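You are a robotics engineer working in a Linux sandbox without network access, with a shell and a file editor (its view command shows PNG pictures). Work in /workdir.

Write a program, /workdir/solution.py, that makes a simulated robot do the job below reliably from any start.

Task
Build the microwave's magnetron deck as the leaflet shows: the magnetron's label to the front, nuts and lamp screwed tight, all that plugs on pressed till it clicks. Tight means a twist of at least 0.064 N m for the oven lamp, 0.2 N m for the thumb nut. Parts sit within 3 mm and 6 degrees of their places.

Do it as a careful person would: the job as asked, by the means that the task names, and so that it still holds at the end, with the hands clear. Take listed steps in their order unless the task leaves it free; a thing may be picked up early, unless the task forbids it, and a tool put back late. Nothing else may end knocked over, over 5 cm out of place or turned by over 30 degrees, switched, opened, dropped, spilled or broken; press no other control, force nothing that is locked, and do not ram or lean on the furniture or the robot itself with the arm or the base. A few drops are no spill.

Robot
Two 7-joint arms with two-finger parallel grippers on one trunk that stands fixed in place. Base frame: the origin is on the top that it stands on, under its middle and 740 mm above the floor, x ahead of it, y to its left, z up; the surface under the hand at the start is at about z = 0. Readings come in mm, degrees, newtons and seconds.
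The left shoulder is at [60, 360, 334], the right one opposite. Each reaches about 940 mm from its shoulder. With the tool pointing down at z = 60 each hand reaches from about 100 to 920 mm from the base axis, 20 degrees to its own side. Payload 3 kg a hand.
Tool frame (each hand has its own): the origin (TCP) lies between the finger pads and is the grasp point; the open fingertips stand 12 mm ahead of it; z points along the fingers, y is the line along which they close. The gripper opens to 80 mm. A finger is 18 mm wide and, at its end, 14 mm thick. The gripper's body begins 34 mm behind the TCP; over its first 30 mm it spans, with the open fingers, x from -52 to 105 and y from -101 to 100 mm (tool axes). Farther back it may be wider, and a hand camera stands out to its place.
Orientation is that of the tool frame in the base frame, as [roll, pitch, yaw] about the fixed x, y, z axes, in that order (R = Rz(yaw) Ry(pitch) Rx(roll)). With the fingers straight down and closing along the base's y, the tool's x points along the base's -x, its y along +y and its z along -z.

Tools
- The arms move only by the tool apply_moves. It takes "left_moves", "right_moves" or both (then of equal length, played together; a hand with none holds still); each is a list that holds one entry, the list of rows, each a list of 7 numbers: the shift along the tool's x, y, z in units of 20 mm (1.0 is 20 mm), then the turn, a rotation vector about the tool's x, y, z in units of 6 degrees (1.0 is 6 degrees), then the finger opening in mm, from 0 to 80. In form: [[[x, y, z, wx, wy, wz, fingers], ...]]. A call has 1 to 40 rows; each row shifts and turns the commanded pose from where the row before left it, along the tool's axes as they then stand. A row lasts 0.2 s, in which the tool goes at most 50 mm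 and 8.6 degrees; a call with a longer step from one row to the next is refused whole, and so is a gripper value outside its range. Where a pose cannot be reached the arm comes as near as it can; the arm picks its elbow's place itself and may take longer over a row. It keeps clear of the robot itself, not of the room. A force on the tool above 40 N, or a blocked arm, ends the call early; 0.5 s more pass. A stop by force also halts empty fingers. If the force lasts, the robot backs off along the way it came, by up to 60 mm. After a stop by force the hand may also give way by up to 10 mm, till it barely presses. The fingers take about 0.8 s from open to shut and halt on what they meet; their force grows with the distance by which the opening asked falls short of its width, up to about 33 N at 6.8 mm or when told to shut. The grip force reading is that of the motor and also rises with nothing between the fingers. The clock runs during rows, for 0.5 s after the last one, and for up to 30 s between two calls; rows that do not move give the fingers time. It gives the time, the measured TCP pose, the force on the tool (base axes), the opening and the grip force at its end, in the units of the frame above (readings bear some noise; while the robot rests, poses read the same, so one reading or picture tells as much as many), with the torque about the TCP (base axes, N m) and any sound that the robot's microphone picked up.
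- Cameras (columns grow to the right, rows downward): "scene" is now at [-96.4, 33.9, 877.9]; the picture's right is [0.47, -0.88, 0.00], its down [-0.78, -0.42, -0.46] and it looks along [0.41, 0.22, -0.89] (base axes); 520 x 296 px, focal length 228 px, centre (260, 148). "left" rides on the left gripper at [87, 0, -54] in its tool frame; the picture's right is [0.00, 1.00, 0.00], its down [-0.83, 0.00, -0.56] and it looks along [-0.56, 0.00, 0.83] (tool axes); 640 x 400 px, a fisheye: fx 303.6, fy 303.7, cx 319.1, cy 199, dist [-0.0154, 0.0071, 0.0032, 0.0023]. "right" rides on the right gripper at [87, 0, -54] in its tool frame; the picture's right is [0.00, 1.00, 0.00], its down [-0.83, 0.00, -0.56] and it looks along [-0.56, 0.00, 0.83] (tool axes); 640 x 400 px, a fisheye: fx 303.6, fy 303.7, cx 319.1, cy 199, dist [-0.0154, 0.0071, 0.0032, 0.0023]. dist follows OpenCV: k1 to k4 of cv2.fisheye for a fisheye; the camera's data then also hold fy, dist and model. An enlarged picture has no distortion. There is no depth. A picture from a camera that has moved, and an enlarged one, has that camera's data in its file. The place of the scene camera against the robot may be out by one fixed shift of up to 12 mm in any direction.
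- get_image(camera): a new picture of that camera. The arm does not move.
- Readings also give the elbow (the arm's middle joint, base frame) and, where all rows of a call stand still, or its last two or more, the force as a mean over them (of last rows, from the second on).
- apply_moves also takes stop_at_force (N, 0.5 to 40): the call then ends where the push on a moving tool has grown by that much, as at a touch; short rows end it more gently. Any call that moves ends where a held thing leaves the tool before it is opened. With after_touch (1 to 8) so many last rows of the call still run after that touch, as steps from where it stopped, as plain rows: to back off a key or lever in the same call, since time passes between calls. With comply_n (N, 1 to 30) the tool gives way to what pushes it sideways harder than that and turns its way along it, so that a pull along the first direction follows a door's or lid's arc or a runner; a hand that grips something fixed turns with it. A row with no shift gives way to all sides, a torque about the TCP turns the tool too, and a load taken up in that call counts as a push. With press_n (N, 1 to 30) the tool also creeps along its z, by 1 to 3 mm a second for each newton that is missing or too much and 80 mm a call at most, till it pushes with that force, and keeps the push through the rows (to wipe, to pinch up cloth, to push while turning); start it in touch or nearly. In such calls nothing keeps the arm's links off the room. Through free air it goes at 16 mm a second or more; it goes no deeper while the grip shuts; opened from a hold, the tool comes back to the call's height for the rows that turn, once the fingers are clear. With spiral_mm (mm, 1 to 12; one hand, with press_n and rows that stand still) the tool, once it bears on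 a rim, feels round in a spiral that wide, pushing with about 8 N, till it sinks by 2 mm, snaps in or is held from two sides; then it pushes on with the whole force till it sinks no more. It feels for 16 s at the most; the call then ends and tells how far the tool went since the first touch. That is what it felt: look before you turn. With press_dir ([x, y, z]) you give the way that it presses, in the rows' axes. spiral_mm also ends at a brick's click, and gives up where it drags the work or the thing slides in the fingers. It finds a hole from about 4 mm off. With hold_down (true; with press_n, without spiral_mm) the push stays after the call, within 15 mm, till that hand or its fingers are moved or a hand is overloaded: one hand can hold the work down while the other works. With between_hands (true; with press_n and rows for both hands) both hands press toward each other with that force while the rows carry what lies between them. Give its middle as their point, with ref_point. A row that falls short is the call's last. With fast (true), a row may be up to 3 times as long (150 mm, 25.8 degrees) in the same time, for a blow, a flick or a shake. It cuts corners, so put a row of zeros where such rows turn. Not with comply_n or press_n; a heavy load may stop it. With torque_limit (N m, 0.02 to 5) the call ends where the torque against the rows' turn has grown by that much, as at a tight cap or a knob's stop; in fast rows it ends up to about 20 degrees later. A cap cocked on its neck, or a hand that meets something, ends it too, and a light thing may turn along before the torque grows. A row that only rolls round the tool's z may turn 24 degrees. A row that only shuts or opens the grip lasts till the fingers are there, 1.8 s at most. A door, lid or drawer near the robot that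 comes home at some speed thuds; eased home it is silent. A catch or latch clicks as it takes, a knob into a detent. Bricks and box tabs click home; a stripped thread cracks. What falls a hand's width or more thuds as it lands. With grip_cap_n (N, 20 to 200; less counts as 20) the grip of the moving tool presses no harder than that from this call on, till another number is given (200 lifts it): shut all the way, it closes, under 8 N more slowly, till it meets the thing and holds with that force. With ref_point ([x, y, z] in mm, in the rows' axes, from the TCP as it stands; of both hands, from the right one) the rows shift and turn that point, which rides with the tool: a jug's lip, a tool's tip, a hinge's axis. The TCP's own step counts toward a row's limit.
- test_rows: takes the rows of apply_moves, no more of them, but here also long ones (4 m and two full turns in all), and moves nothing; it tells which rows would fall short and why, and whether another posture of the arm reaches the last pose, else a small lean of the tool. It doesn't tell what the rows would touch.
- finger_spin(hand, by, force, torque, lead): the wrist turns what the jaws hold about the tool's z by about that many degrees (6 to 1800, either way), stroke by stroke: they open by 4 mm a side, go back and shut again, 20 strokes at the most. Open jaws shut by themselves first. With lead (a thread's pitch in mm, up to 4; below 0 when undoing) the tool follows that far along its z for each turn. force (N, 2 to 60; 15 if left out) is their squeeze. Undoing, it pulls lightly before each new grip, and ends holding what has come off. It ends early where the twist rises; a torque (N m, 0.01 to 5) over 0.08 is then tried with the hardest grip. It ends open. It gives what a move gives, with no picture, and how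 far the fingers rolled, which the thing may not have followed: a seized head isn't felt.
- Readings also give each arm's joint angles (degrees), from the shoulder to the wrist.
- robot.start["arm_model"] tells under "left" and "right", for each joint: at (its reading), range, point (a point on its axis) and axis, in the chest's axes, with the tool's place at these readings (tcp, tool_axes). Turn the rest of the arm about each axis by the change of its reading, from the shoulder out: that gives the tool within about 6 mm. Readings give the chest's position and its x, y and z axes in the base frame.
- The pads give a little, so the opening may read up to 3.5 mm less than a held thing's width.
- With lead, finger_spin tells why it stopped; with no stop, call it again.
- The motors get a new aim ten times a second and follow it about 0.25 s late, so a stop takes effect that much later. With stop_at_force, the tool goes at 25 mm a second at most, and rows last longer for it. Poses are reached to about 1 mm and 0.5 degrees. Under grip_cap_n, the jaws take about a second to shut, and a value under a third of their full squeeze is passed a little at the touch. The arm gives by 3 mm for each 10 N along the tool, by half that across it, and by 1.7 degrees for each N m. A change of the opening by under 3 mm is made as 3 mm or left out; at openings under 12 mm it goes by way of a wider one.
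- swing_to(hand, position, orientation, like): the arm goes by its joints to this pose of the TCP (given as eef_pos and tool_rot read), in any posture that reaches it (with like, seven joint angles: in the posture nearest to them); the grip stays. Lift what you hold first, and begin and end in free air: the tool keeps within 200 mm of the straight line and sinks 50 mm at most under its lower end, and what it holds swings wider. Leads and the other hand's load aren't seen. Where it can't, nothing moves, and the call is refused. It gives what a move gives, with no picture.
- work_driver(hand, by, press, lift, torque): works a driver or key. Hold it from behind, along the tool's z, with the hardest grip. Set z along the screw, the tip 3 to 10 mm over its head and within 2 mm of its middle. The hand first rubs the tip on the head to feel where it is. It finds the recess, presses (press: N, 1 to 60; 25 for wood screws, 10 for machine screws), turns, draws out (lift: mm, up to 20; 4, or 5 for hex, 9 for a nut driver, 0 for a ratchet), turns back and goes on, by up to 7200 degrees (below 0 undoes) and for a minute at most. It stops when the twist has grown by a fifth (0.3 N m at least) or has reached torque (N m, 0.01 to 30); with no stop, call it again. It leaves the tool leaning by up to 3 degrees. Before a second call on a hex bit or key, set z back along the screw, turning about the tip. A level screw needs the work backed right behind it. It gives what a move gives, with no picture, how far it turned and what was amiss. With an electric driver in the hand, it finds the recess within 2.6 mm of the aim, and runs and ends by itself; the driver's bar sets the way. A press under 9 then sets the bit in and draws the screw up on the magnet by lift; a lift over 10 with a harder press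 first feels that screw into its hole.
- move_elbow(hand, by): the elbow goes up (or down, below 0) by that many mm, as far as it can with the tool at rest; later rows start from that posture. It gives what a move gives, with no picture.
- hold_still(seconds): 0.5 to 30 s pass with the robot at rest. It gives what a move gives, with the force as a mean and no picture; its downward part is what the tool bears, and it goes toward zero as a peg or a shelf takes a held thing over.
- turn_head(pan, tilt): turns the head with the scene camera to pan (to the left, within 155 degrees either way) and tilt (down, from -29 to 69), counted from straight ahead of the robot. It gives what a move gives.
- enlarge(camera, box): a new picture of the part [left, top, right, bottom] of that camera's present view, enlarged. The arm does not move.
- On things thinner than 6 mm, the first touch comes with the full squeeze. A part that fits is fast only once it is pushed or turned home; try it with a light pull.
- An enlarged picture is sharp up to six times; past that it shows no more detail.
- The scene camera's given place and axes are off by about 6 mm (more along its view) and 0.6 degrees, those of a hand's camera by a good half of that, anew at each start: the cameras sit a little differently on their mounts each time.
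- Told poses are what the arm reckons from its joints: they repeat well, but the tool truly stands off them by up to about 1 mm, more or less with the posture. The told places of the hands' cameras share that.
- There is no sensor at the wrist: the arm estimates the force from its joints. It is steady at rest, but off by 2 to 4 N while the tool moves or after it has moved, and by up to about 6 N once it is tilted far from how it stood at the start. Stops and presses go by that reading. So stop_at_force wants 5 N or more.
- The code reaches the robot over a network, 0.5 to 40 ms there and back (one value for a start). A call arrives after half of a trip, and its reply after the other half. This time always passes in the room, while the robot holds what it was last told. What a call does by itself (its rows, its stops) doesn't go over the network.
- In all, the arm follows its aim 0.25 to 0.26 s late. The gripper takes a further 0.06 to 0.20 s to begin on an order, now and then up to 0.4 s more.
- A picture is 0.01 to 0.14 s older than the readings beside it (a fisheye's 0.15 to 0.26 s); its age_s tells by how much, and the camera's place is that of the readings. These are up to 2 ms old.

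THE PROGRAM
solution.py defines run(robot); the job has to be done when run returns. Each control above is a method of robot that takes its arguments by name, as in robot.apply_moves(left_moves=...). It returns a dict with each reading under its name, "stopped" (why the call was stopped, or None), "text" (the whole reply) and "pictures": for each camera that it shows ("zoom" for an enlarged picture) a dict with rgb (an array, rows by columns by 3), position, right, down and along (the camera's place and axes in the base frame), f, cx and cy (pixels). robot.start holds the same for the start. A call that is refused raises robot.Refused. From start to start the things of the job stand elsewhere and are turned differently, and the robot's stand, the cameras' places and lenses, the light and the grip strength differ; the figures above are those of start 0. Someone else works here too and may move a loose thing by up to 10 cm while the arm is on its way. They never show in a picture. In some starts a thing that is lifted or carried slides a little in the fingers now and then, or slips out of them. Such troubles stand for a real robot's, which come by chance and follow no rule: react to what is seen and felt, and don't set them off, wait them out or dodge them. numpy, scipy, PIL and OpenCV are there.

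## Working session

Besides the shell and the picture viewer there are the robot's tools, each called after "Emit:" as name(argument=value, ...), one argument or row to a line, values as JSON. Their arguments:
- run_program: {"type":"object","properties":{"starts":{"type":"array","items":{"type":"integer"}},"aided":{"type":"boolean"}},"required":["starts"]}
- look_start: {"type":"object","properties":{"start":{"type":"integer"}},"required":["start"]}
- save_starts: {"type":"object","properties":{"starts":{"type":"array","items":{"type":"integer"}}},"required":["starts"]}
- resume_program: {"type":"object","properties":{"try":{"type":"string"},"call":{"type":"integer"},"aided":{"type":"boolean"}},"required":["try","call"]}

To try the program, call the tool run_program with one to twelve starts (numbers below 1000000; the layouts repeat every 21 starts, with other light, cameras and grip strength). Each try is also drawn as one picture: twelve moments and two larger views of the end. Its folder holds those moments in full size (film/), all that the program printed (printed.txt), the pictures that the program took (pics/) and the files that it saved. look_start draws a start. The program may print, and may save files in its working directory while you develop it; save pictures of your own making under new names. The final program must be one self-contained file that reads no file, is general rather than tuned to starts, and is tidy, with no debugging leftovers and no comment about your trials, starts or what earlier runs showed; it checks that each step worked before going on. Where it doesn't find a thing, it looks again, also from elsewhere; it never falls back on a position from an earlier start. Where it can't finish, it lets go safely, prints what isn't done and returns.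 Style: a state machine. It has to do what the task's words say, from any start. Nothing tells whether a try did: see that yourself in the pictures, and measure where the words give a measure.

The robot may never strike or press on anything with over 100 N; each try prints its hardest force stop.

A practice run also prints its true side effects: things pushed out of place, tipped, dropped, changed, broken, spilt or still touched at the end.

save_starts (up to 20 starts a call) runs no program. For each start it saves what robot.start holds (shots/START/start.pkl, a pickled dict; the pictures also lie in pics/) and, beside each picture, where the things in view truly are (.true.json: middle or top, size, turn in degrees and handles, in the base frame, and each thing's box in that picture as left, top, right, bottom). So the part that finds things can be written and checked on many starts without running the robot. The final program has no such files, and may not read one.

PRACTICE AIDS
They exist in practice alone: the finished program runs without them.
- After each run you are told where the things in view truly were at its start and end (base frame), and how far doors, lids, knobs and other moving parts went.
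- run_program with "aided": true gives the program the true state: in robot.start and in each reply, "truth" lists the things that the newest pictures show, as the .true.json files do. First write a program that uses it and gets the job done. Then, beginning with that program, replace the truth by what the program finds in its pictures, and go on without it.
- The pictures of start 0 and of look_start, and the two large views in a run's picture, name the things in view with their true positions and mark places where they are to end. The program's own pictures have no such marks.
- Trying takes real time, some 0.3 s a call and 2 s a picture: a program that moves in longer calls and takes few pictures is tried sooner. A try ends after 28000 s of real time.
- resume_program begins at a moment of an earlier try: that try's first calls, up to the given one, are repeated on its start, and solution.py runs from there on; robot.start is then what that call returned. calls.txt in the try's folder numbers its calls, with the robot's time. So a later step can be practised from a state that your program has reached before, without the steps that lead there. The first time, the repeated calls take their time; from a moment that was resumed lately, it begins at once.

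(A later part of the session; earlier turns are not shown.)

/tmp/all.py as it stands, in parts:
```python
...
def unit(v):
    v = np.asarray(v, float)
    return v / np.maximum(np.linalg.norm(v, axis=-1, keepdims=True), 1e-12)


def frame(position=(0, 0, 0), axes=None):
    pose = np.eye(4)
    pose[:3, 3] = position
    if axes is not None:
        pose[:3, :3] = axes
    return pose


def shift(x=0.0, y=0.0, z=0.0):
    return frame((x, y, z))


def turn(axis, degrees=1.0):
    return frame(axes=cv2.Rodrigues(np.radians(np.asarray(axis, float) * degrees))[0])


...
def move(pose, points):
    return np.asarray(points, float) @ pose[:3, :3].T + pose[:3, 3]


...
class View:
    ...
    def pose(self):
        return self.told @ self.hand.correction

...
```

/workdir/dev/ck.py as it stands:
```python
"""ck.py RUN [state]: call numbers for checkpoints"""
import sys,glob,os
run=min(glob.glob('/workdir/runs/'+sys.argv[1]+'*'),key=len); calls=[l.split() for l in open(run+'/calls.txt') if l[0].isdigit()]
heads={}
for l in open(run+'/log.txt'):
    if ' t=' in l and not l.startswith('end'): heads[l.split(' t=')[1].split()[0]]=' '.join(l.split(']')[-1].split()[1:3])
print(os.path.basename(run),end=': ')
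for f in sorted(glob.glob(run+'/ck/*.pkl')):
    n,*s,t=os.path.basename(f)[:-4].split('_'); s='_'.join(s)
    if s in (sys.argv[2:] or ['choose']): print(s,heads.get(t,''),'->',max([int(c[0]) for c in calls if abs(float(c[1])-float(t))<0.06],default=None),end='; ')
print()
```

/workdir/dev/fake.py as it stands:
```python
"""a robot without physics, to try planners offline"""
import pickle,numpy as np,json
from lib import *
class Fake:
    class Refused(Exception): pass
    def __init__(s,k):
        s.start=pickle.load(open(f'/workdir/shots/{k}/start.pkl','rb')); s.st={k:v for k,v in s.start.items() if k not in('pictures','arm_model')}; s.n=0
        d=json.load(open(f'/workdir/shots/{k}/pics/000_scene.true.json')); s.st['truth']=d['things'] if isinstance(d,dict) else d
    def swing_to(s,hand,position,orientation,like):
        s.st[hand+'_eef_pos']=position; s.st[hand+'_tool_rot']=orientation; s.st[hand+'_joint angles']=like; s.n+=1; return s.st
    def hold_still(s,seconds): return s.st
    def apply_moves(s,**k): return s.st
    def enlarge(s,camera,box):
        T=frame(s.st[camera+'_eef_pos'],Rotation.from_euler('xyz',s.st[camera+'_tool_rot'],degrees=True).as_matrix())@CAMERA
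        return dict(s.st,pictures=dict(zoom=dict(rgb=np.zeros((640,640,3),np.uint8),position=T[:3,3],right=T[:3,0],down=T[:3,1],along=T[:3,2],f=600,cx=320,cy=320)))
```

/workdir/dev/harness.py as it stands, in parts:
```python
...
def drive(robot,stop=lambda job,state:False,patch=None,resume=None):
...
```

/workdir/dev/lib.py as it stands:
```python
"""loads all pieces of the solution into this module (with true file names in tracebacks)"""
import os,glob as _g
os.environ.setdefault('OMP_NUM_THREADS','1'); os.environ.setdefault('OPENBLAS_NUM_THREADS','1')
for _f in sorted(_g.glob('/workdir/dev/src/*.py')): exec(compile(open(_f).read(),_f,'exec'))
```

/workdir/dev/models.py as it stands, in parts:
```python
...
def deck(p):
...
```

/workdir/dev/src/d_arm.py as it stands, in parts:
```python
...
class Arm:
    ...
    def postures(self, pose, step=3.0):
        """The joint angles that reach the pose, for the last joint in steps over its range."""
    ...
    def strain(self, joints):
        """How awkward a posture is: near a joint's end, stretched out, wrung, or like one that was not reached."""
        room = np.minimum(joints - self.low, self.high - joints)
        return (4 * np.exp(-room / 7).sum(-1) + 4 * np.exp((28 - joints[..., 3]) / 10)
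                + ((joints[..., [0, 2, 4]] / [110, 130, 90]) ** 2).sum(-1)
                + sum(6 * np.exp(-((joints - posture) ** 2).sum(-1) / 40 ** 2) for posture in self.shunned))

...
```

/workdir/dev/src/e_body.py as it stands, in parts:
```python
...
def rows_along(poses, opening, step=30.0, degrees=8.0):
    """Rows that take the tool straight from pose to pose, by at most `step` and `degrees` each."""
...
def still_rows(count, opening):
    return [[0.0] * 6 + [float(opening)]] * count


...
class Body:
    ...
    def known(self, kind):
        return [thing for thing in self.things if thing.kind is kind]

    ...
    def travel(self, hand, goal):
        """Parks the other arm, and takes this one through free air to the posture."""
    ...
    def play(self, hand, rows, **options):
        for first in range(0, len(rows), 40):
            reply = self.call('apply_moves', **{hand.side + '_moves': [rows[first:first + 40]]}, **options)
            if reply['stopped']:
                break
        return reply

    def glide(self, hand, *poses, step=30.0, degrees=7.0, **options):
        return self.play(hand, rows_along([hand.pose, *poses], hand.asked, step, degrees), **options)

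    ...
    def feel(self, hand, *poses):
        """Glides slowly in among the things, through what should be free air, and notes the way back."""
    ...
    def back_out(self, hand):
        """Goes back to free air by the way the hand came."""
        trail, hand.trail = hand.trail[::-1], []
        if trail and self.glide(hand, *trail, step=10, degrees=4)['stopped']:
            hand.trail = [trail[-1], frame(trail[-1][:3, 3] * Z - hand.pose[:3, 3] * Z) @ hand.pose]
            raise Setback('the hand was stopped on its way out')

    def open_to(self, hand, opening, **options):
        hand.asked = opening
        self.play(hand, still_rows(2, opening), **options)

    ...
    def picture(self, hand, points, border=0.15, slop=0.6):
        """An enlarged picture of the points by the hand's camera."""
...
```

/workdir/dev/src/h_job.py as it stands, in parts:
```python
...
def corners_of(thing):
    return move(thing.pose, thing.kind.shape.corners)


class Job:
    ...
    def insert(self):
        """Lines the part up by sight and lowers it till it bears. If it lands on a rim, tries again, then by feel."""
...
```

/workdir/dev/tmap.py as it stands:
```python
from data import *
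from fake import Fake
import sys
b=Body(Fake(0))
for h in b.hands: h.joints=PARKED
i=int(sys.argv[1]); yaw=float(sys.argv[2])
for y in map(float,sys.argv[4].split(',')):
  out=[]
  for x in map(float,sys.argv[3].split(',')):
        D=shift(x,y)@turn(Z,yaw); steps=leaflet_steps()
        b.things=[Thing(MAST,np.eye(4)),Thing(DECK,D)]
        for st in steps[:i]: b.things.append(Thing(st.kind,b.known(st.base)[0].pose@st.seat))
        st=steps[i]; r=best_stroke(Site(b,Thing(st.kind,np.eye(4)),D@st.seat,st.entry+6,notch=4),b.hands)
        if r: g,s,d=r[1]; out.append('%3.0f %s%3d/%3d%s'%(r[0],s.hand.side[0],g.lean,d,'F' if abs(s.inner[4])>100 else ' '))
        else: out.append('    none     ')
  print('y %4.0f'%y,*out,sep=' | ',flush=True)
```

```bash
cd /workdir/dev; (python3 tmap.py 17 -90 255,275,295,315,335 0,50,100,150,200,240,280 > /tmp/m1.txt &) ; sed -n '/^screw/,$p' ../runs/021_start1/log.txt | sed 's/ *\[v[0-9]*\]//g; s/(right hand)//; s/the commanded pose.*measured one//; s/the torque against.*(\[/TQ ([/; s/stopped in //' | cut -c1-150 | tail -32; python3 ck.py 021_start1 screw; python3 ck.py 021_start5 screw;  for k in 0 9 16 17; do python3 ck.py 022_start$k study; done
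```

```text
lim 0.25 cap 20 sep 0 t0 0.02 t 0.13 ang 75 F [ 1. -3.  0.] grip 21([237.0, -2.0, 35.0], -32.0)
lim 0.2 cap 20 sep 1 t0 -0.04 t 0.09 ang 69 F [-1. -0. -2.] grip 17 row 10 : the torque grew by the amount asked; ([237.0, -2.0, 35.0], -101.0)
lim 0.3 cap 20 sep 0 t0 0.06 t -0.02 ang 75 F [-1.  0.  1.] grip 21([237.0, -2.0, 35.0], -176.0)
lim 0.25 cap 20 sep 1 t0 0.00 t 0.00 ang 75 F [ 2. -1.  1.] grip 21([237.0, -2.0, 35.0], 109.0)
lim 0.2 cap 20 sep 0 t0 0.09 t -0.02 ang 15 F [-1.  0. -2.] grip 21 row 5 : the torque grew by the amount asked; ([237.0, -2.0, 35.0], 92.0)
lim 0.3 cap 20 sep 1 t0 -0.05 t 0.12 ang 75 F [ 2. -3.  2.] grip 21([237.0, -2.0, 35.0], 17.0)
lim 0.25 cap 20 sep 0 t0 0.10 t 0.01 ang 75 F [ 0.  1. -3.] grip 19([237.0, -2.0, 34.0], -26.0)
lim 0.2 cap 20 sep 1 t0 0.17 t 0.16 ang 74 F [-0.  2. -2.] grip 19([237.0, -2.0, 34.0], -27.0)
lim 0.3 cap 20 sep 0 t0 0.02 t 0.14 ang 74 F [-1.  0. -1.] grip 19([237.0, -2.0, 34.0], -27.0)
lim 0.25 cap 20 sep 1 t0 -0.08 t 0.25 ang 44 F [ 0. -1. -3.] grip 18 row 8 : the torque grew by the amount asked; ([237.0, -2.0, 34.0], -27.0)
lim 0.2 cap 20 sep 1 t0 0.10 t 0.03 ang 74 F [ 0.  2. -2.] grip 19 row 10 : the torque grew by the amount asked; ([237.0, -2.0, 34.0], -28.0)
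lim 0.3 cap 20 sep 1 t0 -0.02 t 0.27 ang 14 F [-1. -1. -1.] grip 19 row 4 : the torque grew by the amount asked; ([237.0, -2.0, 34.0], -28.0)
lim 0.4 cap 20 sep 1 t0 -0.03 t 0.21 ang 74 F [-1. -1.  0.] grip 18([237.0, -2.0, 34.0], -29.0)
lim 0.5 cap 20 sep 1 t0 -0.05 t 0.20 ang 75 F [ 0.  2. -2.] grip 19([237.0, -2.0, 34.0], -29.0)
lim 0.7 cap 20 sep 1 t0 0.09 t 0.26 ang 75 F [ 2.  0. -3.] grip 20([237.0, -2.0, 34.0], -29.0)
lim 1.0 cap 20 sep 1 t0 -0.08 t -0.03 ang 74 F [-1.  1. -1.] grip 19([237.0, -2.0, 34.0], -29.0)
lim 0.2 cap 200 sep 1 t0 -0.23 t -0.15 ang 1 F [ 2.  0. -1.] grip 43 row 2 : the torque grew by the amount asked; ([237.0, -2.0, 34.0], -26.0)
lim 0.3 cap 200 sep 1 t0 -0.07 t -0.26 ang 12 F [ 1.  0. -3.] grip 43 row 3 : the torque grew by the amount asked; ([237.0, -2.0, 34.0], -27.0)
lim 0.4 cap 200 sep 1 t0 0.15 t -0.02 ang 24 F [-0.  0. -2.] grip 43 row 5 : the torque grew by the amount asked; ([237.0, -2.0, 34.0], -37.0)
lim 0.5 cap 200 sep 1 t0 -0.15 t 0.06 ang 25 F [-0. -1. -1.] grip 43 row 5 : the torque grew by the amount asked; ([237.0, -2.0, 34.0], -38.0)
lim 0.7 cap 200 sep 1 t0 0.09 t -0.03 ang 75 F [-1. -0. -2.] grip 43([237.0, -2.0, 34.0], -38.0)
lim 1.0 cap 200 sep 1 t0 0.06 t 0.20 ang 75 F [-0.  0. -1.] grip 43([237.0, -2.0, 34.0], -39.0)
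['fingers rolled: 15.0', 'strokes: 1'] 41.0 ([237.0, -2.0, 34.0], -39.0)
['fingers rolled: 15.0', 'strokes: 1'] 40.6 ([237.0, -2.0, 34.0], -39.0)
check 3 nut t=842.50 real 1185 cpu 83
  check 0.47 share 0.93  base 0.65 0.68 [-0.1  0.4  0.3] [0.01 0.01 0.03]
  verdict [-0.  -0.5 -0.1] [-0.8  0.2  0. ] True
  TRUE [237.  -2.  34.] yaw -39.0 tilt 0 mine [ 0.3 -0.2  1.3] 
finish -1  t=850.20 real 1193 cpu 83
report -1  t=855.90 real 1198 cpu 83
The magnetron deck is built.
end t=855.90 real 1198 cpu 83
021_start1: screw 3 nut -> 259; 
021_start5: screw 2 lamp -> 316; 
022_start0: study 0 grommet -> 68; 
022_start9: study 0 grommet -> 69; 
022_start16: study 0 grommet -> 69; 
022_start17: study 0 grommet -> 68; 
```

```bash
cd /workdir/dev; cat > exp2.py <<'E'
from lib import *
def drag(job,k):
    b=job.body; h=b.hands[1]; deck=b.known(DECK)[0]
    def tru():
        b.picture(h,corners_of(deck),0.1); return [(t['centre'],t['yaw'],t['tilt']) for t in b.truth if 'deck' in t['name']]
    best=None; d=unit(deck.pose[:3,:3]@[1,1,0])
    for s in (1,-1):
        tool=frame(move(deck.pose,(65,68,27)),np.column_stack([np.cross(s*d,-Z),s*d,-Z]))
        ps=h.arm.postures(shift(z=90)@tool); c=h.arm.strain(ps)
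        if best is None or c.min()<best[0]: best=(c.min(),ps[c.argmin()],tool)
    _,q,tool=best; b.travel(h,q); b.open_to(h,20); print(tru()); b.feel(h,tool)
    if k!=0: b.open_to(h,0,grip_cap_n=200)
    print('grip',h.opening,h.force); goal=frame(d*(40+7*(k==0))+Z*(3 if k==17 else 0))@tool
    for _ in range(3):
        r=b.glide(h,goal,step=1.5 if k!=9 else 3); print(h.force.round(1),h.torque.round(2),(h.pose[:3,3]-goal[:3,3]).round(1),r['stopped'],tru())
        if not r['stopped']: break
    b.open_to(h,24); b.back_out(h); print(tru())
def tighten(job,arc,degrees):
    b,h,step=job.body,job.hand,job.step
    def tru():
        b.picture(h,corners_of(job.part),0.3); ts=[t for t in b.truth if step.kind.name in t['name']]
        if not ts: return None
        t=min(ts,key=lambda t:np.linalg.norm(t['centre']-job.part.middle)); return t['centre'],t['yaw'],t['tilt']
    tool=arc[len(arc)//2]; b.glide(h,tool); print(tru()); b.open_to(h,job.grip.width+2.2); print(h.opening)
    side=unit(tool[:3,1]*[1,1,0]); along=np.cross(side,Z)
    def laps(n,reach,bite,rows,dwell=0):
        P=lambda a,s:frame(along*a+side*s)@tool; R=rows_along([h.pose,P(-reach,0)],h.asked); at=P(-reach,0)
        for _ in range(n):
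            for a,s,c in ((-1,-1,1),(1,-1,rows),(1,1,1),(-1,1,rows)):
                to=P(a*reach,s*(1+bite)); R+=rows_along([at,to],h.asked,gap(at,to)[0]/c+1e-6)+still_rows(dwell,h.asked); at=to
        R+=rows_along([at,P(-reach,0)],h.asked)
        r=b.play(h,R); print('n',n,'reach',reach,'bite',bite,'rows',rows,'dwell',dwell,r['stopped'],h.force.round(0),(h.pose[:3,3]-P(-reach,0)[:3,3]).round(1),tru())
    for a in [(1,7,1.5,3),(1,7,1.5,3),(2,7,1.5,3),(2,7,3,3),(2,7,1.5,2),(2,7,3,2),(2,7,1.5,3,1),(2,7,0.7,3),(3,3,1.5,1),(3,3,3,1),(3,3,1.5,2),(3,3,3,2),(3,3,2,1,1),(3,2,2,1,1),(3,2,2,2),(2,7,2,3),(2,7,2,3),(2,7,2,3),(2,7,2,3),(2,7,2,3),(2,7,2,3),(2,7,3,3),(2,7,4,3)]: laps(*a)
    b.open_to(h,job.goal.opening); nut=step.kind is NUT; axis=frame(job.target[:3,3])
    for k in range(12):
        deg=5 if k<8 else 12; A=[axis@turn(Z,-deg*s)@inv(axis)@tool for s in np.linspace(-.5,.5,3 if k<8 else 4)]
        b.play(h,rows_along([h.pose,A[0]],h.asked)+still_rows(2,0),grip_cap_n=200 if nut else 20); t0=h.torque[2]
        r=b.play(h,rows_along(A,0),torque_limit=0.3 if nut else 0.2); print(deg,'t %.2f %.2f'%(t0,h.torque[2]),'ang %.1f'%gap(h.pose,A[0])[1],bool(r['stopped']),r.get('heard'),end=' ')
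        b.play(h,still_rows(1,h.asked)); print(tru())
    return True
E
cat > ../solution.py <<'E'
import sys,os; sys.path.insert(0,'/workdir/dev')
import harness,exp2
from lib import *
ORD={13:[2,3,5],5:[17],8:[0,1,4,7],12:[17]}
def run(robot):
    k=int(os.getcwd().split('start')[-1])
    if k not in ORD: return exp2.drag(harness.drive(robot, stop=lambda j,s: s=='study'),k)
    Job.tighten=exp2.tighten
    harness.drive(robot, patch=lambda j: setattr(j,'steps',[j.steps[i] for i in ORD[k]]))
E
sleep 45; cat /tmp/m1.txt
```

```text
y    0 |  16 r 18/ 28  |  14 r-18/ 44  |  14 r-18/ 56  |  13 r-24/ 68  |  11 r 32/ 76 
```

Emit:
run_program(
  starts=[0,9,17,13,5,8,12],
  aided=true,
)

```text
start 0: the program ran to its end; ended at 156 s after 85 calls; force stops 0; side effects: none; picture: runs/023_start0/film.png
truly, at the start (base frame, mm): magnetron deck middle [280.0, 250.0, 30.0], turned -90.0 degrees; mesh gasket middle [455.0, 326.0, 19.0], turned -87.0 degrees; magnetron middle [211.0, 543.0, 65.0], turned -88.0 degrees; fan motor middle [304.0, -23.0, 27.0], turned -85.0 degrees; air duct middle [344.0, 691.0, 50.0], turned 165.0 degrees; capacitor middle [582.0, -137.0, 45.0], turned -12.0 degrees; rubber grommet middle [259.0, -274.0, 6.0], turned -171.0 degrees; thumb nut middle [264.0, -113.0, 16.0], turned -96.0 degrees; thumb nut middle [259.0, -169.0, 16.0], turned -96.0 degrees; thumb nut middle [324.0, -119.0, 16.0], turned -96.0 degrees; thumb nut middle [319.0, -175.0, 16.0], turned -96.0 degrees; thermal cutout middle [484.0, 223.0, 10.0], turned 65.0 degrees; filter box lid middle [585.0, 523.0, 12.0], turned 38.0 degrees; blower wheel middle [233.0, 735.0, 14.0], turned 42.0 degrees; cartridge fuse middle [479.0, 65.0, 21.0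], turned -90.0 degrees; power relay middle [484.0, 175.0, 19.0], turned -132.0 degrees
truly, at the end (base frame, mm): magnetron deck middle [298.0, 231.0, 30.0], turned -89.0 degrees; mesh gasket middle [455.0, 326.0, 19.0], turned -87.0 degrees; magnetron middle [211.0, 543.0, 65.0], turned -88.0 degrees; fan motor middle [304.0, -23.0, 27.0], turned -85.0 degrees; air duct middle [344.0, 691.0, 50.0], turned 165.0 degrees; capacitor middle [582.0, -137.0, 45.0], turned -12.0 degrees; rubber grommet middle [259.0, -274.0, 6.0], turned -171.0 degrees; thumb nut middle [264.0, -113.0, 16.0], turned -96.0 degrees; thumb nut middle [259.0, -169.0, 16.0], turned -96.0 degrees; thumb nut middle [324.0, -119.0, 16.0], turned -96.0 degrees; thumb nut middle [319.0, -175.0, 16.0], turned -96.0 degrees; thermal cutout middle [484.0, 223.0, 10.0], turned 65.0 degrees; filter box lid middle [585.0, 523.0, 12.0], turned 38.0 degrees; blower wheel middle [233.0, 735.0, 14.0], turned 42.0 degrees; cartridge fuse middle [479.0, 65.0, 21.0], turned -90.0 degrees; power relay middle [484.0, 175.0, 19.0], turned -132.0 degrees
  [v19][([280.0, 250.0, 30.0], -90.0, 0)]
grip 20.5 [-0.3 -0.3  2.2]
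  [v20][-19.8  17.8   3.2] [-0.03 -0.08  0.08] [-9.6  8.5  3.5] None [([297.0, 232.0, 30.0], -89.0, 0)]
  [v21][([298.0, 231.0, 30.0], -89.0, 0)]

start 9: the program ran to its end; ended at 152 s after 87 calls; force stops 0; side effects: none; picture: runs/023_start9/film.png
truly, at the start (base frame, mm): magnetron deck middle [307.0, 279.0, 30.0], turned -92.0 degrees; mesh gasket middle [478.0, 370.0, 19.0], turned -90.0 degrees; magnetron middle [308.0, 555.0, 65.0], turned -90.0 degrees; fan motor middle [154.0, -174.0, 27.0], turned 169.0 degrees; air duct middle [137.0, 626.0, 50.0], turned 138.0 degrees; capacitor middle [285.0, -290.0, 45.0], turned -61.0 degrees; rubber grommet middle [430.0, -216.0, 6.0], turned 61.0 degrees; rubber grommet middle [415.0, -24.0, 6.0], turned 117.0 degrees; thumb nut middle [379.0, -118.0, 16.0], turned 81.0 degrees; thumb nut middle [369.0, -162.0, 16.0], turned -87.0 degrees; thermal cutout middle [508.0, 680.0, 10.0], turned -75.0 degrees; filter box lid middle [478.0, 445.0, 20.0], turned -90.0 degrees; blower wheel middle [405.0, 662.0, 14.0], turned -97.0 degrees; cartridge fuse middle [479.0, 65.0, 21.0], turned -90.0 degrees; power relay middle [90.0, 230.0, 14.0], turned -11.0 degrees; terminal boot middle [100.0, 150.0, 10.0], turned -138.0 degrees
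truly, at the end (base frame, mm): magnetron deck middle [325.0, 254.0, 30.0], turned -91.0 degrees; mesh gasket middle [478.0, 370.0, 19.0], turned -90.0 degrees; magnetron middle [308.0, 555.0, 65.0], turned -90.0 degrees; fan motor middle [154.0, -174.0, 27.0], turned 169.0 degrees; air duct middle [137.0, 626.0, 50.0], turned 138.0 degrees; capacitor middle [285.0, -290.0, 45.0], turned -61.0 degrees; rubber grommet middle [430.0, -216.0, 6.0], turned 61.0 degrees; rubber grommet middle [415.0, -24.0, 6.0], turned 117.0 degrees; thumb nut middle [379.0, -118.0, 16.0], turned 81.0 degrees; thermal cutout middle [508.0, 680.0, 10.0], turned -75.0 degrees; filter box lid middle [478.0, 445.0, 20.0], turned -90.0 degrees; blower wheel middle [405.0, 662.0, 14.0], turned -97.0 degrees; cartridge fuse middle [479.0, 65.0, 21.0], turned -90.0 degrees; power relay middle [90.0, 230.0, 14.0], turned -11.0 degrees; terminal boot middle [100.0, 150.0, 10.0], turned -138.0 degrees; oven lamp middle [478.0, 570.0, 35.0], turned -90.0 degrees
  [v19][([307.0, 279.0, 30.0], -92.0, 0)]
grip 5.2 [-0.7  0.7 -0.7]
  [v20][-14.6  14.3   0.9] [-0.36 -0.17  0.06] [-7.9  5.9  0.5] None [([325.0, 254.0, 30.0], -91.0, 0)]
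  [v21][([325.0, 254.0, 30.0], -91.0, 0)]

start 17: the program ran to its end; ended at 153 s after 86 calls; force stops 0; side effects: none; picture: runs/023_start17/film.png
truly, at the start (base frame, mm): magnetron deck middle [313.0, 266.0, 30.0], turned -90.0 degrees; mesh gasket middle [478.0, 370.0, 19.0], turned -90.0 degrees; magnetron middle [330.0, 554.0, 65.0], turned -81.0 degrees; fan motor middle [271.0, -29.0, 27.0], turned -91.0 degrees; air duct middle [431.0, 753.0, 50.0], turned 173.0 degrees; capacitor middle [512.0, 1.0, 53.0], turned 25.0 degrees; rubber grommet middle [419.0, -168.0, 6.0], turned 126.0 degrees; thumb nut middle [286.0, -92.0, 16.0], turned 65.0 degrees; thumb nut middle [295.0, -183.0, 16.0], turned 30.0 degrees; thumb nut middle [341.0, -100.0, 16.0], turned -80.0 degrees; thumb nut middle [351.0, -155.0, 16.0], turned -80.0 degrees; thermal cutout middle [588.0, 494.0, 10.0], turned -21.0 degrees; filter box lid middle [472.0, 272.0, 12.0], turned -28.0 degrees; blower wheel middle [121.0, 555.0, 14.0], turned 136.0 degrees; cartridge fuse middle [479.0, 65.0, 21.0], turned -90.0 degrees; power relay middle [142.0, 164.0, 14.0], turned -15.0 degrees
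truly, at the end (base frame, mm): magnetron deck middle [333.0, 242.0, 30.0], turned -89.0 degrees; mesh gasket middle [478.0, 370.0, 19.0], turned -90.0 degrees; magnetron middle [330.0, 554.0, 65.0], turned -81.0 degrees; fan motor middle [271.0, -29.0, 27.0], turned -91.0 degrees; air duct middle [431.0, 753.0, 50.0], turned 173.0 degrees; capacitor middle [512.0, 1.0, 53.0], turned 25.0 degrees; rubber grommet middle [419.0, -168.0, 6.0], turned 126.0 degrees; thumb nut middle [286.0, -92.0, 16.0], turned 65.0 degrees; thumb nut middle [295.0, -183.0, 16.0], turned 30.0 degrees; thumb nut middle [341.0, -100.0, 16.0], turned -80.0 degrees; thumb nut middle [351.0, -155.0, 16.0], turned -80.0 degrees; thermal cutout middle [588.0, 494.0, 10.0], turned -21.0 degrees; filter box lid middle [472.0, 272.0, 12.0], turned -28.0 degrees; blower wheel middle [121.0, 555.0, 14.0], turned 136.0 degrees; cartridge fuse middle [479.0, 65.0, 21.0], turned -90.0 degrees; power relay middle [142.0, 164.0, 14.0], turned -15.0 degrees
  [v19][([313.0, 266.0, 30.0], -90.0, 0)]
grip 5.4 [-0.4 -1.9  1. ]
  [v20][-14.7  11.3  -0.5] [0.1  0.03 0.05] [-8.1  5.5 -2.5] None [([333.0, 242.0, 30.0], -89.0, 0)]
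  [v21][([333.0, 242.0, 30.0], -89.0, 0)]

start 13: the program ran to its end; ended at 563 s after 354 calls; force stops 0; side effects: none; picture: runs/023_start13/film.png
truly, at the start (base frame, mm): magnetron deck middle [315.0, 56.0, 30.0], turned -91.0 degrees; mesh gasket middle [478.0, 170.0, 19.0], turned -90.0 degrees; magnetron middle [318.0, 344.0, 65.0], turned -85.0 degrees; fan motor middle [606.0, -269.0, 27.0], turned -167.0 degrees; air duct middle [437.0, 543.0, 50.0], turned -108.0 degrees; rubber grommet middle [415.0, -388.0, 6.0], turned -75.0 degrees; rubber grommet middle [517.0, -385.0, 6.0], turned 84.0 degrees; thumb nut middle [245.0, -292.0, 16.0], turned -106.0 degrees; thumb nut middle [230.0, -346.0, 16.0], turned -106.0 degrees; thumb nut middle [303.0, -308.0, 16.0], turned -106.0 degrees; thumb nut middle [287.0, -362.0, 16.0], turned -106.0 degrees; thermal cutout middle [571.0, 401.0, 10.0], turned -60.0 degrees; filter box lid middle [255.0, 481.0, 12.0], turned -103.0 degrees; blower wheel middle [61.0, 125.0, 14.0], turned 54.0 degrees; cartridge fuse middle [479.0, -135.0, 21.0], turned -90.0 degrees; power relay middle [401.0, -253.0, 14.0], turned 33.0 degrees
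truly, at the end (base frame, mm): magnetron deck middle [315.0, 56.0, 30.0], turned -91.0 degrees; mesh gasket middle [317.0, 167.0, 38.0], turned -90.0 degrees; magnetron middle [318.0, 166.0, 73.0], turned -91.0 degrees; fan motor middle [606.0, -269.0, 27.0], turned -167.0 degrees; air duct middle [437.0, 543.0, 50.0], turned -108.0 degrees; thumb nut middle [243.0, 167.0, 50.0], turned 27.0 degrees; thumb nut middle [230.0, -345.0, 16.0], turned -106.0 degrees; thumb nut middle [303.0, -308.0, 16.0], turned -106.0 degrees; thumb nut middle [287.0, -362.0, 16.0], turned -106.0 degrees; thermal cutout middle [571.0, 401.0, 10.0], turned -60.0 degrees; filter box lid middle [255.0, 481.0, 12.0], turned -103.0 degrees; blower wheel middle [61.0, 125.0, 14.0], turned 54.0 degrees; cartridge fuse middle [479.0, -135.0, 21.0], turned -90.0 degrees; power relay middle [401.0, -253.0, 14.0], turned 33.0 degrees; terminal boot middle [296.0, -206.0, 10.0], turned -124.0 degrees; oven lamp middle [478.0, 370.0, 35.0], turned -90.0 degrees

start 5: the program ran to its end; ended at 409 s after 270 calls; force stops 0; side effects: none; picture: runs/023_start5/film.png
truly, at the start (base frame, mm): magnetron deck middle [313.0, 50.0, 30.0], turned -90.0 degrees; mesh gasket middle [478.0, 170.0, 19.0], turned -90.0 degrees; magnetron middle [231.0, 391.0, 65.0], turned -118.0 degrees; fan motor middle [72.0, -180.0, 27.0], turned -49.0 degrees; air duct middle [309.0, 577.0, 50.0], turned -31.0 degrees; capacitor middle [448.0, -417.0, 45.0], turned 23.0 degrees; thumb nut middle [244.0, -322.0, 16.0], turned -85.0 degrees; thumb nut middle [249.0, -378.0, 16.0], turned -85.0 degrees; thumb nut middle [308.0, -326.0, 16.0], turned 113.0 degrees; thumb nut middle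 [309.0, -372.0, 16.0], turned -85.0 degrees; thermal cutout middle [432.0, 289.0, 14.0], turned -178.0 degrees; filter box lid middle [579.0, 406.0, 12.0], turned -39.0 degrees; blower wheel middle [129.0, 125.0, 14.0], turned -13.0 degrees; cartridge fuse middle [471.0, -139.0, 21.0], turned -92.0 degrees; power relay middle [467.0, -25.0, 18.0], turned 109.0 degrees; terminal boot middle [401.0, -239.0, 10.0], turned 111.0 degrees
truly, at the end (base frame, mm): magnetron deck middle [313.0, 50.0, 30.0], turned -90.0 degrees; mesh gasket middle [478.0, 170.0, 19.0], turned -90.0 degrees; magnetron middle [231.0, 391.0, 65.0], turned -118.0 degrees; fan motor middle [72.0, -180.0, 27.0], turned -49.0 degrees; air duct middle [309.0, 577.0, 50.0], turned -31.0 degrees; capacitor middle [448.0, -417.0, 45.0], turned 23.0 degrees; thumb nut middle [244.0, -322.0, 16.0], turned -85.0 degrees; thumb nut middle [249.0, -378.0, 16.0], turned -85.0 degrees; thumb nut middle [308.0, -326.0, 16.0], turned 113.0 degrees; thumb nut middle [309.0, -372.0, 16.0], turned -85.0 degrees; thermal cutout middle [432.0, 289.0, 14.0], turned -178.0 degrees; filter box lid middle [579.0, 406.0, 12.0], turned -39.0 degrees; blower wheel middle [129.0, 125.0, 14.0], turned -13.0 degrees; cartridge fuse middle [471.0, -139.0, 21.0], turned -92.0 degrees; power relay middle [467.0, -25.0, 18.0], turned 109.0 degrees; terminal boot middle [401.0, -239.0, 10.0], turned 111.0 degrees

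start 8: the program ran to its end; ended at 654 s after 437 calls; force stops 1, the hardest at 40 N; side effects: none; picture: runs/023_start8/film.png
truly, at the start (base frame, mm): magnetron deck middle [309.0, -40.0, 30.0], turned -90.0 degrees; mesh gasket middle [472.0, 26.0, 19.0], turned -88.0 degrees; magnetron middle [285.0, 288.0, 65.0], turned -89.0 degrees; fan motor middle [330.0, -343.0, 27.0], turned -94.0 degrees; air duct middle [454.0, 369.0, 50.0], turned -6.0 degrees; capacitor middle [544.0, -317.0, 45.0], turned 121.0 degrees; rubber grommet middle [426.0, -458.0, 6.0], turned 101.0 degrees; thumb nut middle [273.0, -418.0, 16.0], turned 10.0 degrees; thumb nut middle [293.0, -471.0, 16.0], turned -89.0 degrees; thumb nut middle [352.0, -415.0, 16.0], turned -89.0 degrees; thumb nut middle [340.0, -469.0, 16.0], turned -93.0 degrees; thermal cutout middle [139.0, 196.0, 10.0], turned 171.0 degrees; filter box lid middle [469.0, 101.0, 20.0], turned -88.0 degrees; blower wheel middle [99.0, -10.0, 14.0], turned -137.0 degrees; cartridge fuse middle [479.0, -235.0, 21.0], turned -90.0 degrees; power relay middle [536.0, -401.0, 14.0], turned -12.0 degrees
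truly, at the end (base frame, mm): magnetron deck middle [308.0, -39.0, 30.0], turned -90.0 degrees; mesh gasket middle [472.0, 26.0, 19.0], turned -88.0 degrees; magnetron middle [285.0, 288.0, 65.0], turned -89.0 degrees; fan motor middle [307.0, -104.0, 50.0], turned -90.0 degrees; air duct middle [454.0, 369.0, 50.0], turned -6.0 degrees; capacitor middle [544.0, -317.0, 45.0], turned 121.0 degrees; rubber grommet middle [239.0, -104.0, 18.0], turned 129.0 degrees; thumb nut middle [239.0, -104.0, 34.0], turned 173.0 degrees; thumb nut middle [293.0, -471.0, 16.0], turned -89.0 degrees; thumb nut middle [352.0, -415.0, 16.0], turned -89.0 degrees; thumb nut middle [340.0, -469.0, 16.0], turned -93.0 degrees; thermal cutout middle [139.0, 196.0, 10.0], turned 171.0 degrees; filter box lid middle [469.0, 101.0, 20.0], turned -88.0 degrees; blower wheel middle [99.0, -10.0, 14.0], turned -137.0 degrees; cartridge fuse middle [479.0, -235.0, 21.0], turned -90.0 degrees; power relay middle [536.0, -401.0, 14.0], turned -12.0 degrees

start 12: the program ran to its end; ended at 420 s after 270 calls; force stops 0; side effects: none; picture: runs/023_start12/film.png
truly, at the start (base frame, mm): magnetron deck middle [313.0, 150.0, 30.0], turned -90.0 degrees; mesh gasket middle [478.0, 270.0, 19.0], turned -90.0 degrees; magnetron middle [301.0, 487.0, 65.0], turned -108.0 degrees; fan motor middle [336.0, -126.0, 27.0], turned -90.0 degrees; air duct middle [499.0, 581.0, 50.0], turned 2.0 degrees; capacitor middle [603.0, -187.0, 45.0], turned 160.0 degrees; thumb nut middle [334.0, -227.0, 16.0], turned -134.0 degrees; thumb nut middle [298.0, -279.0, 16.0], turned 149.0 degrees; thumb nut middle [388.0, -271.0, 16.0], turned -120.0 degrees; thumb nut middle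 [361.0, -319.0, 16.0], turned -120.0 degrees; filter box lid middle [460.0, 138.0, 12.0], turned -178.0 degrees; blower wheel middle [237.0, 624.0, 14.0], turned -100.0 degrees; cartridge fuse middle [479.0, -35.0, 21.0], turned -90.0 degrees; power relay middle [174.0, -111.0, 14.0], turned -77.0 degrees; terminal boot middle [427.0, -62.0, 10.0], turned -107.0 degrees; oven lamp middle [478.0, 470.0, 35.0], turned -90.0 degrees
truly, at the end (base frame, mm): magnetron deck middle [313.0, 150.0, 30.0], turned -90.0 degrees; mesh gasket middle [478.0, 270.0, 19.0], turned -90.0 degrees; magnetron middle [301.0, 487.0, 65.0], turned -108.0 degrees; fan motor middle [336.0, -126.0, 27.0], turned -90.0 degrees; air duct middle [499.0, 581.0, 50.0], turned 2.0 degrees; capacitor middle [603.0, -187.0, 45.0], turned 160.0 degrees; thumb nut middle [334.0, -227.0, 16.0], turned -134.0 degrees; thumb nut middle [298.0, -279.0, 16.0], turned 149.0 degrees; thumb nut middle [388.0, -271.0, 16.0], turned -120.0 degrees; thumb nut middle [361.0, -319.0, 16.0], turned -120.0 degrees; filter box lid middle [460.0, 138.0, 12.0], turned -178.0 degrees; blower wheel middle [237.0, 624.0, 14.0], turned -100.0 degrees; cartridge fuse middle [479.0, -35.0, 21.0], turned -90.0 degrees; power relay middle [174.0, -111.0, 14.0], turned -77.0 degrees; terminal boot middle [427.0, -62.0, 10.0], turned -107.0 degrees; oven lamp middle [263.0, 340.0, 43.0], turned -72.0 degrees
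```

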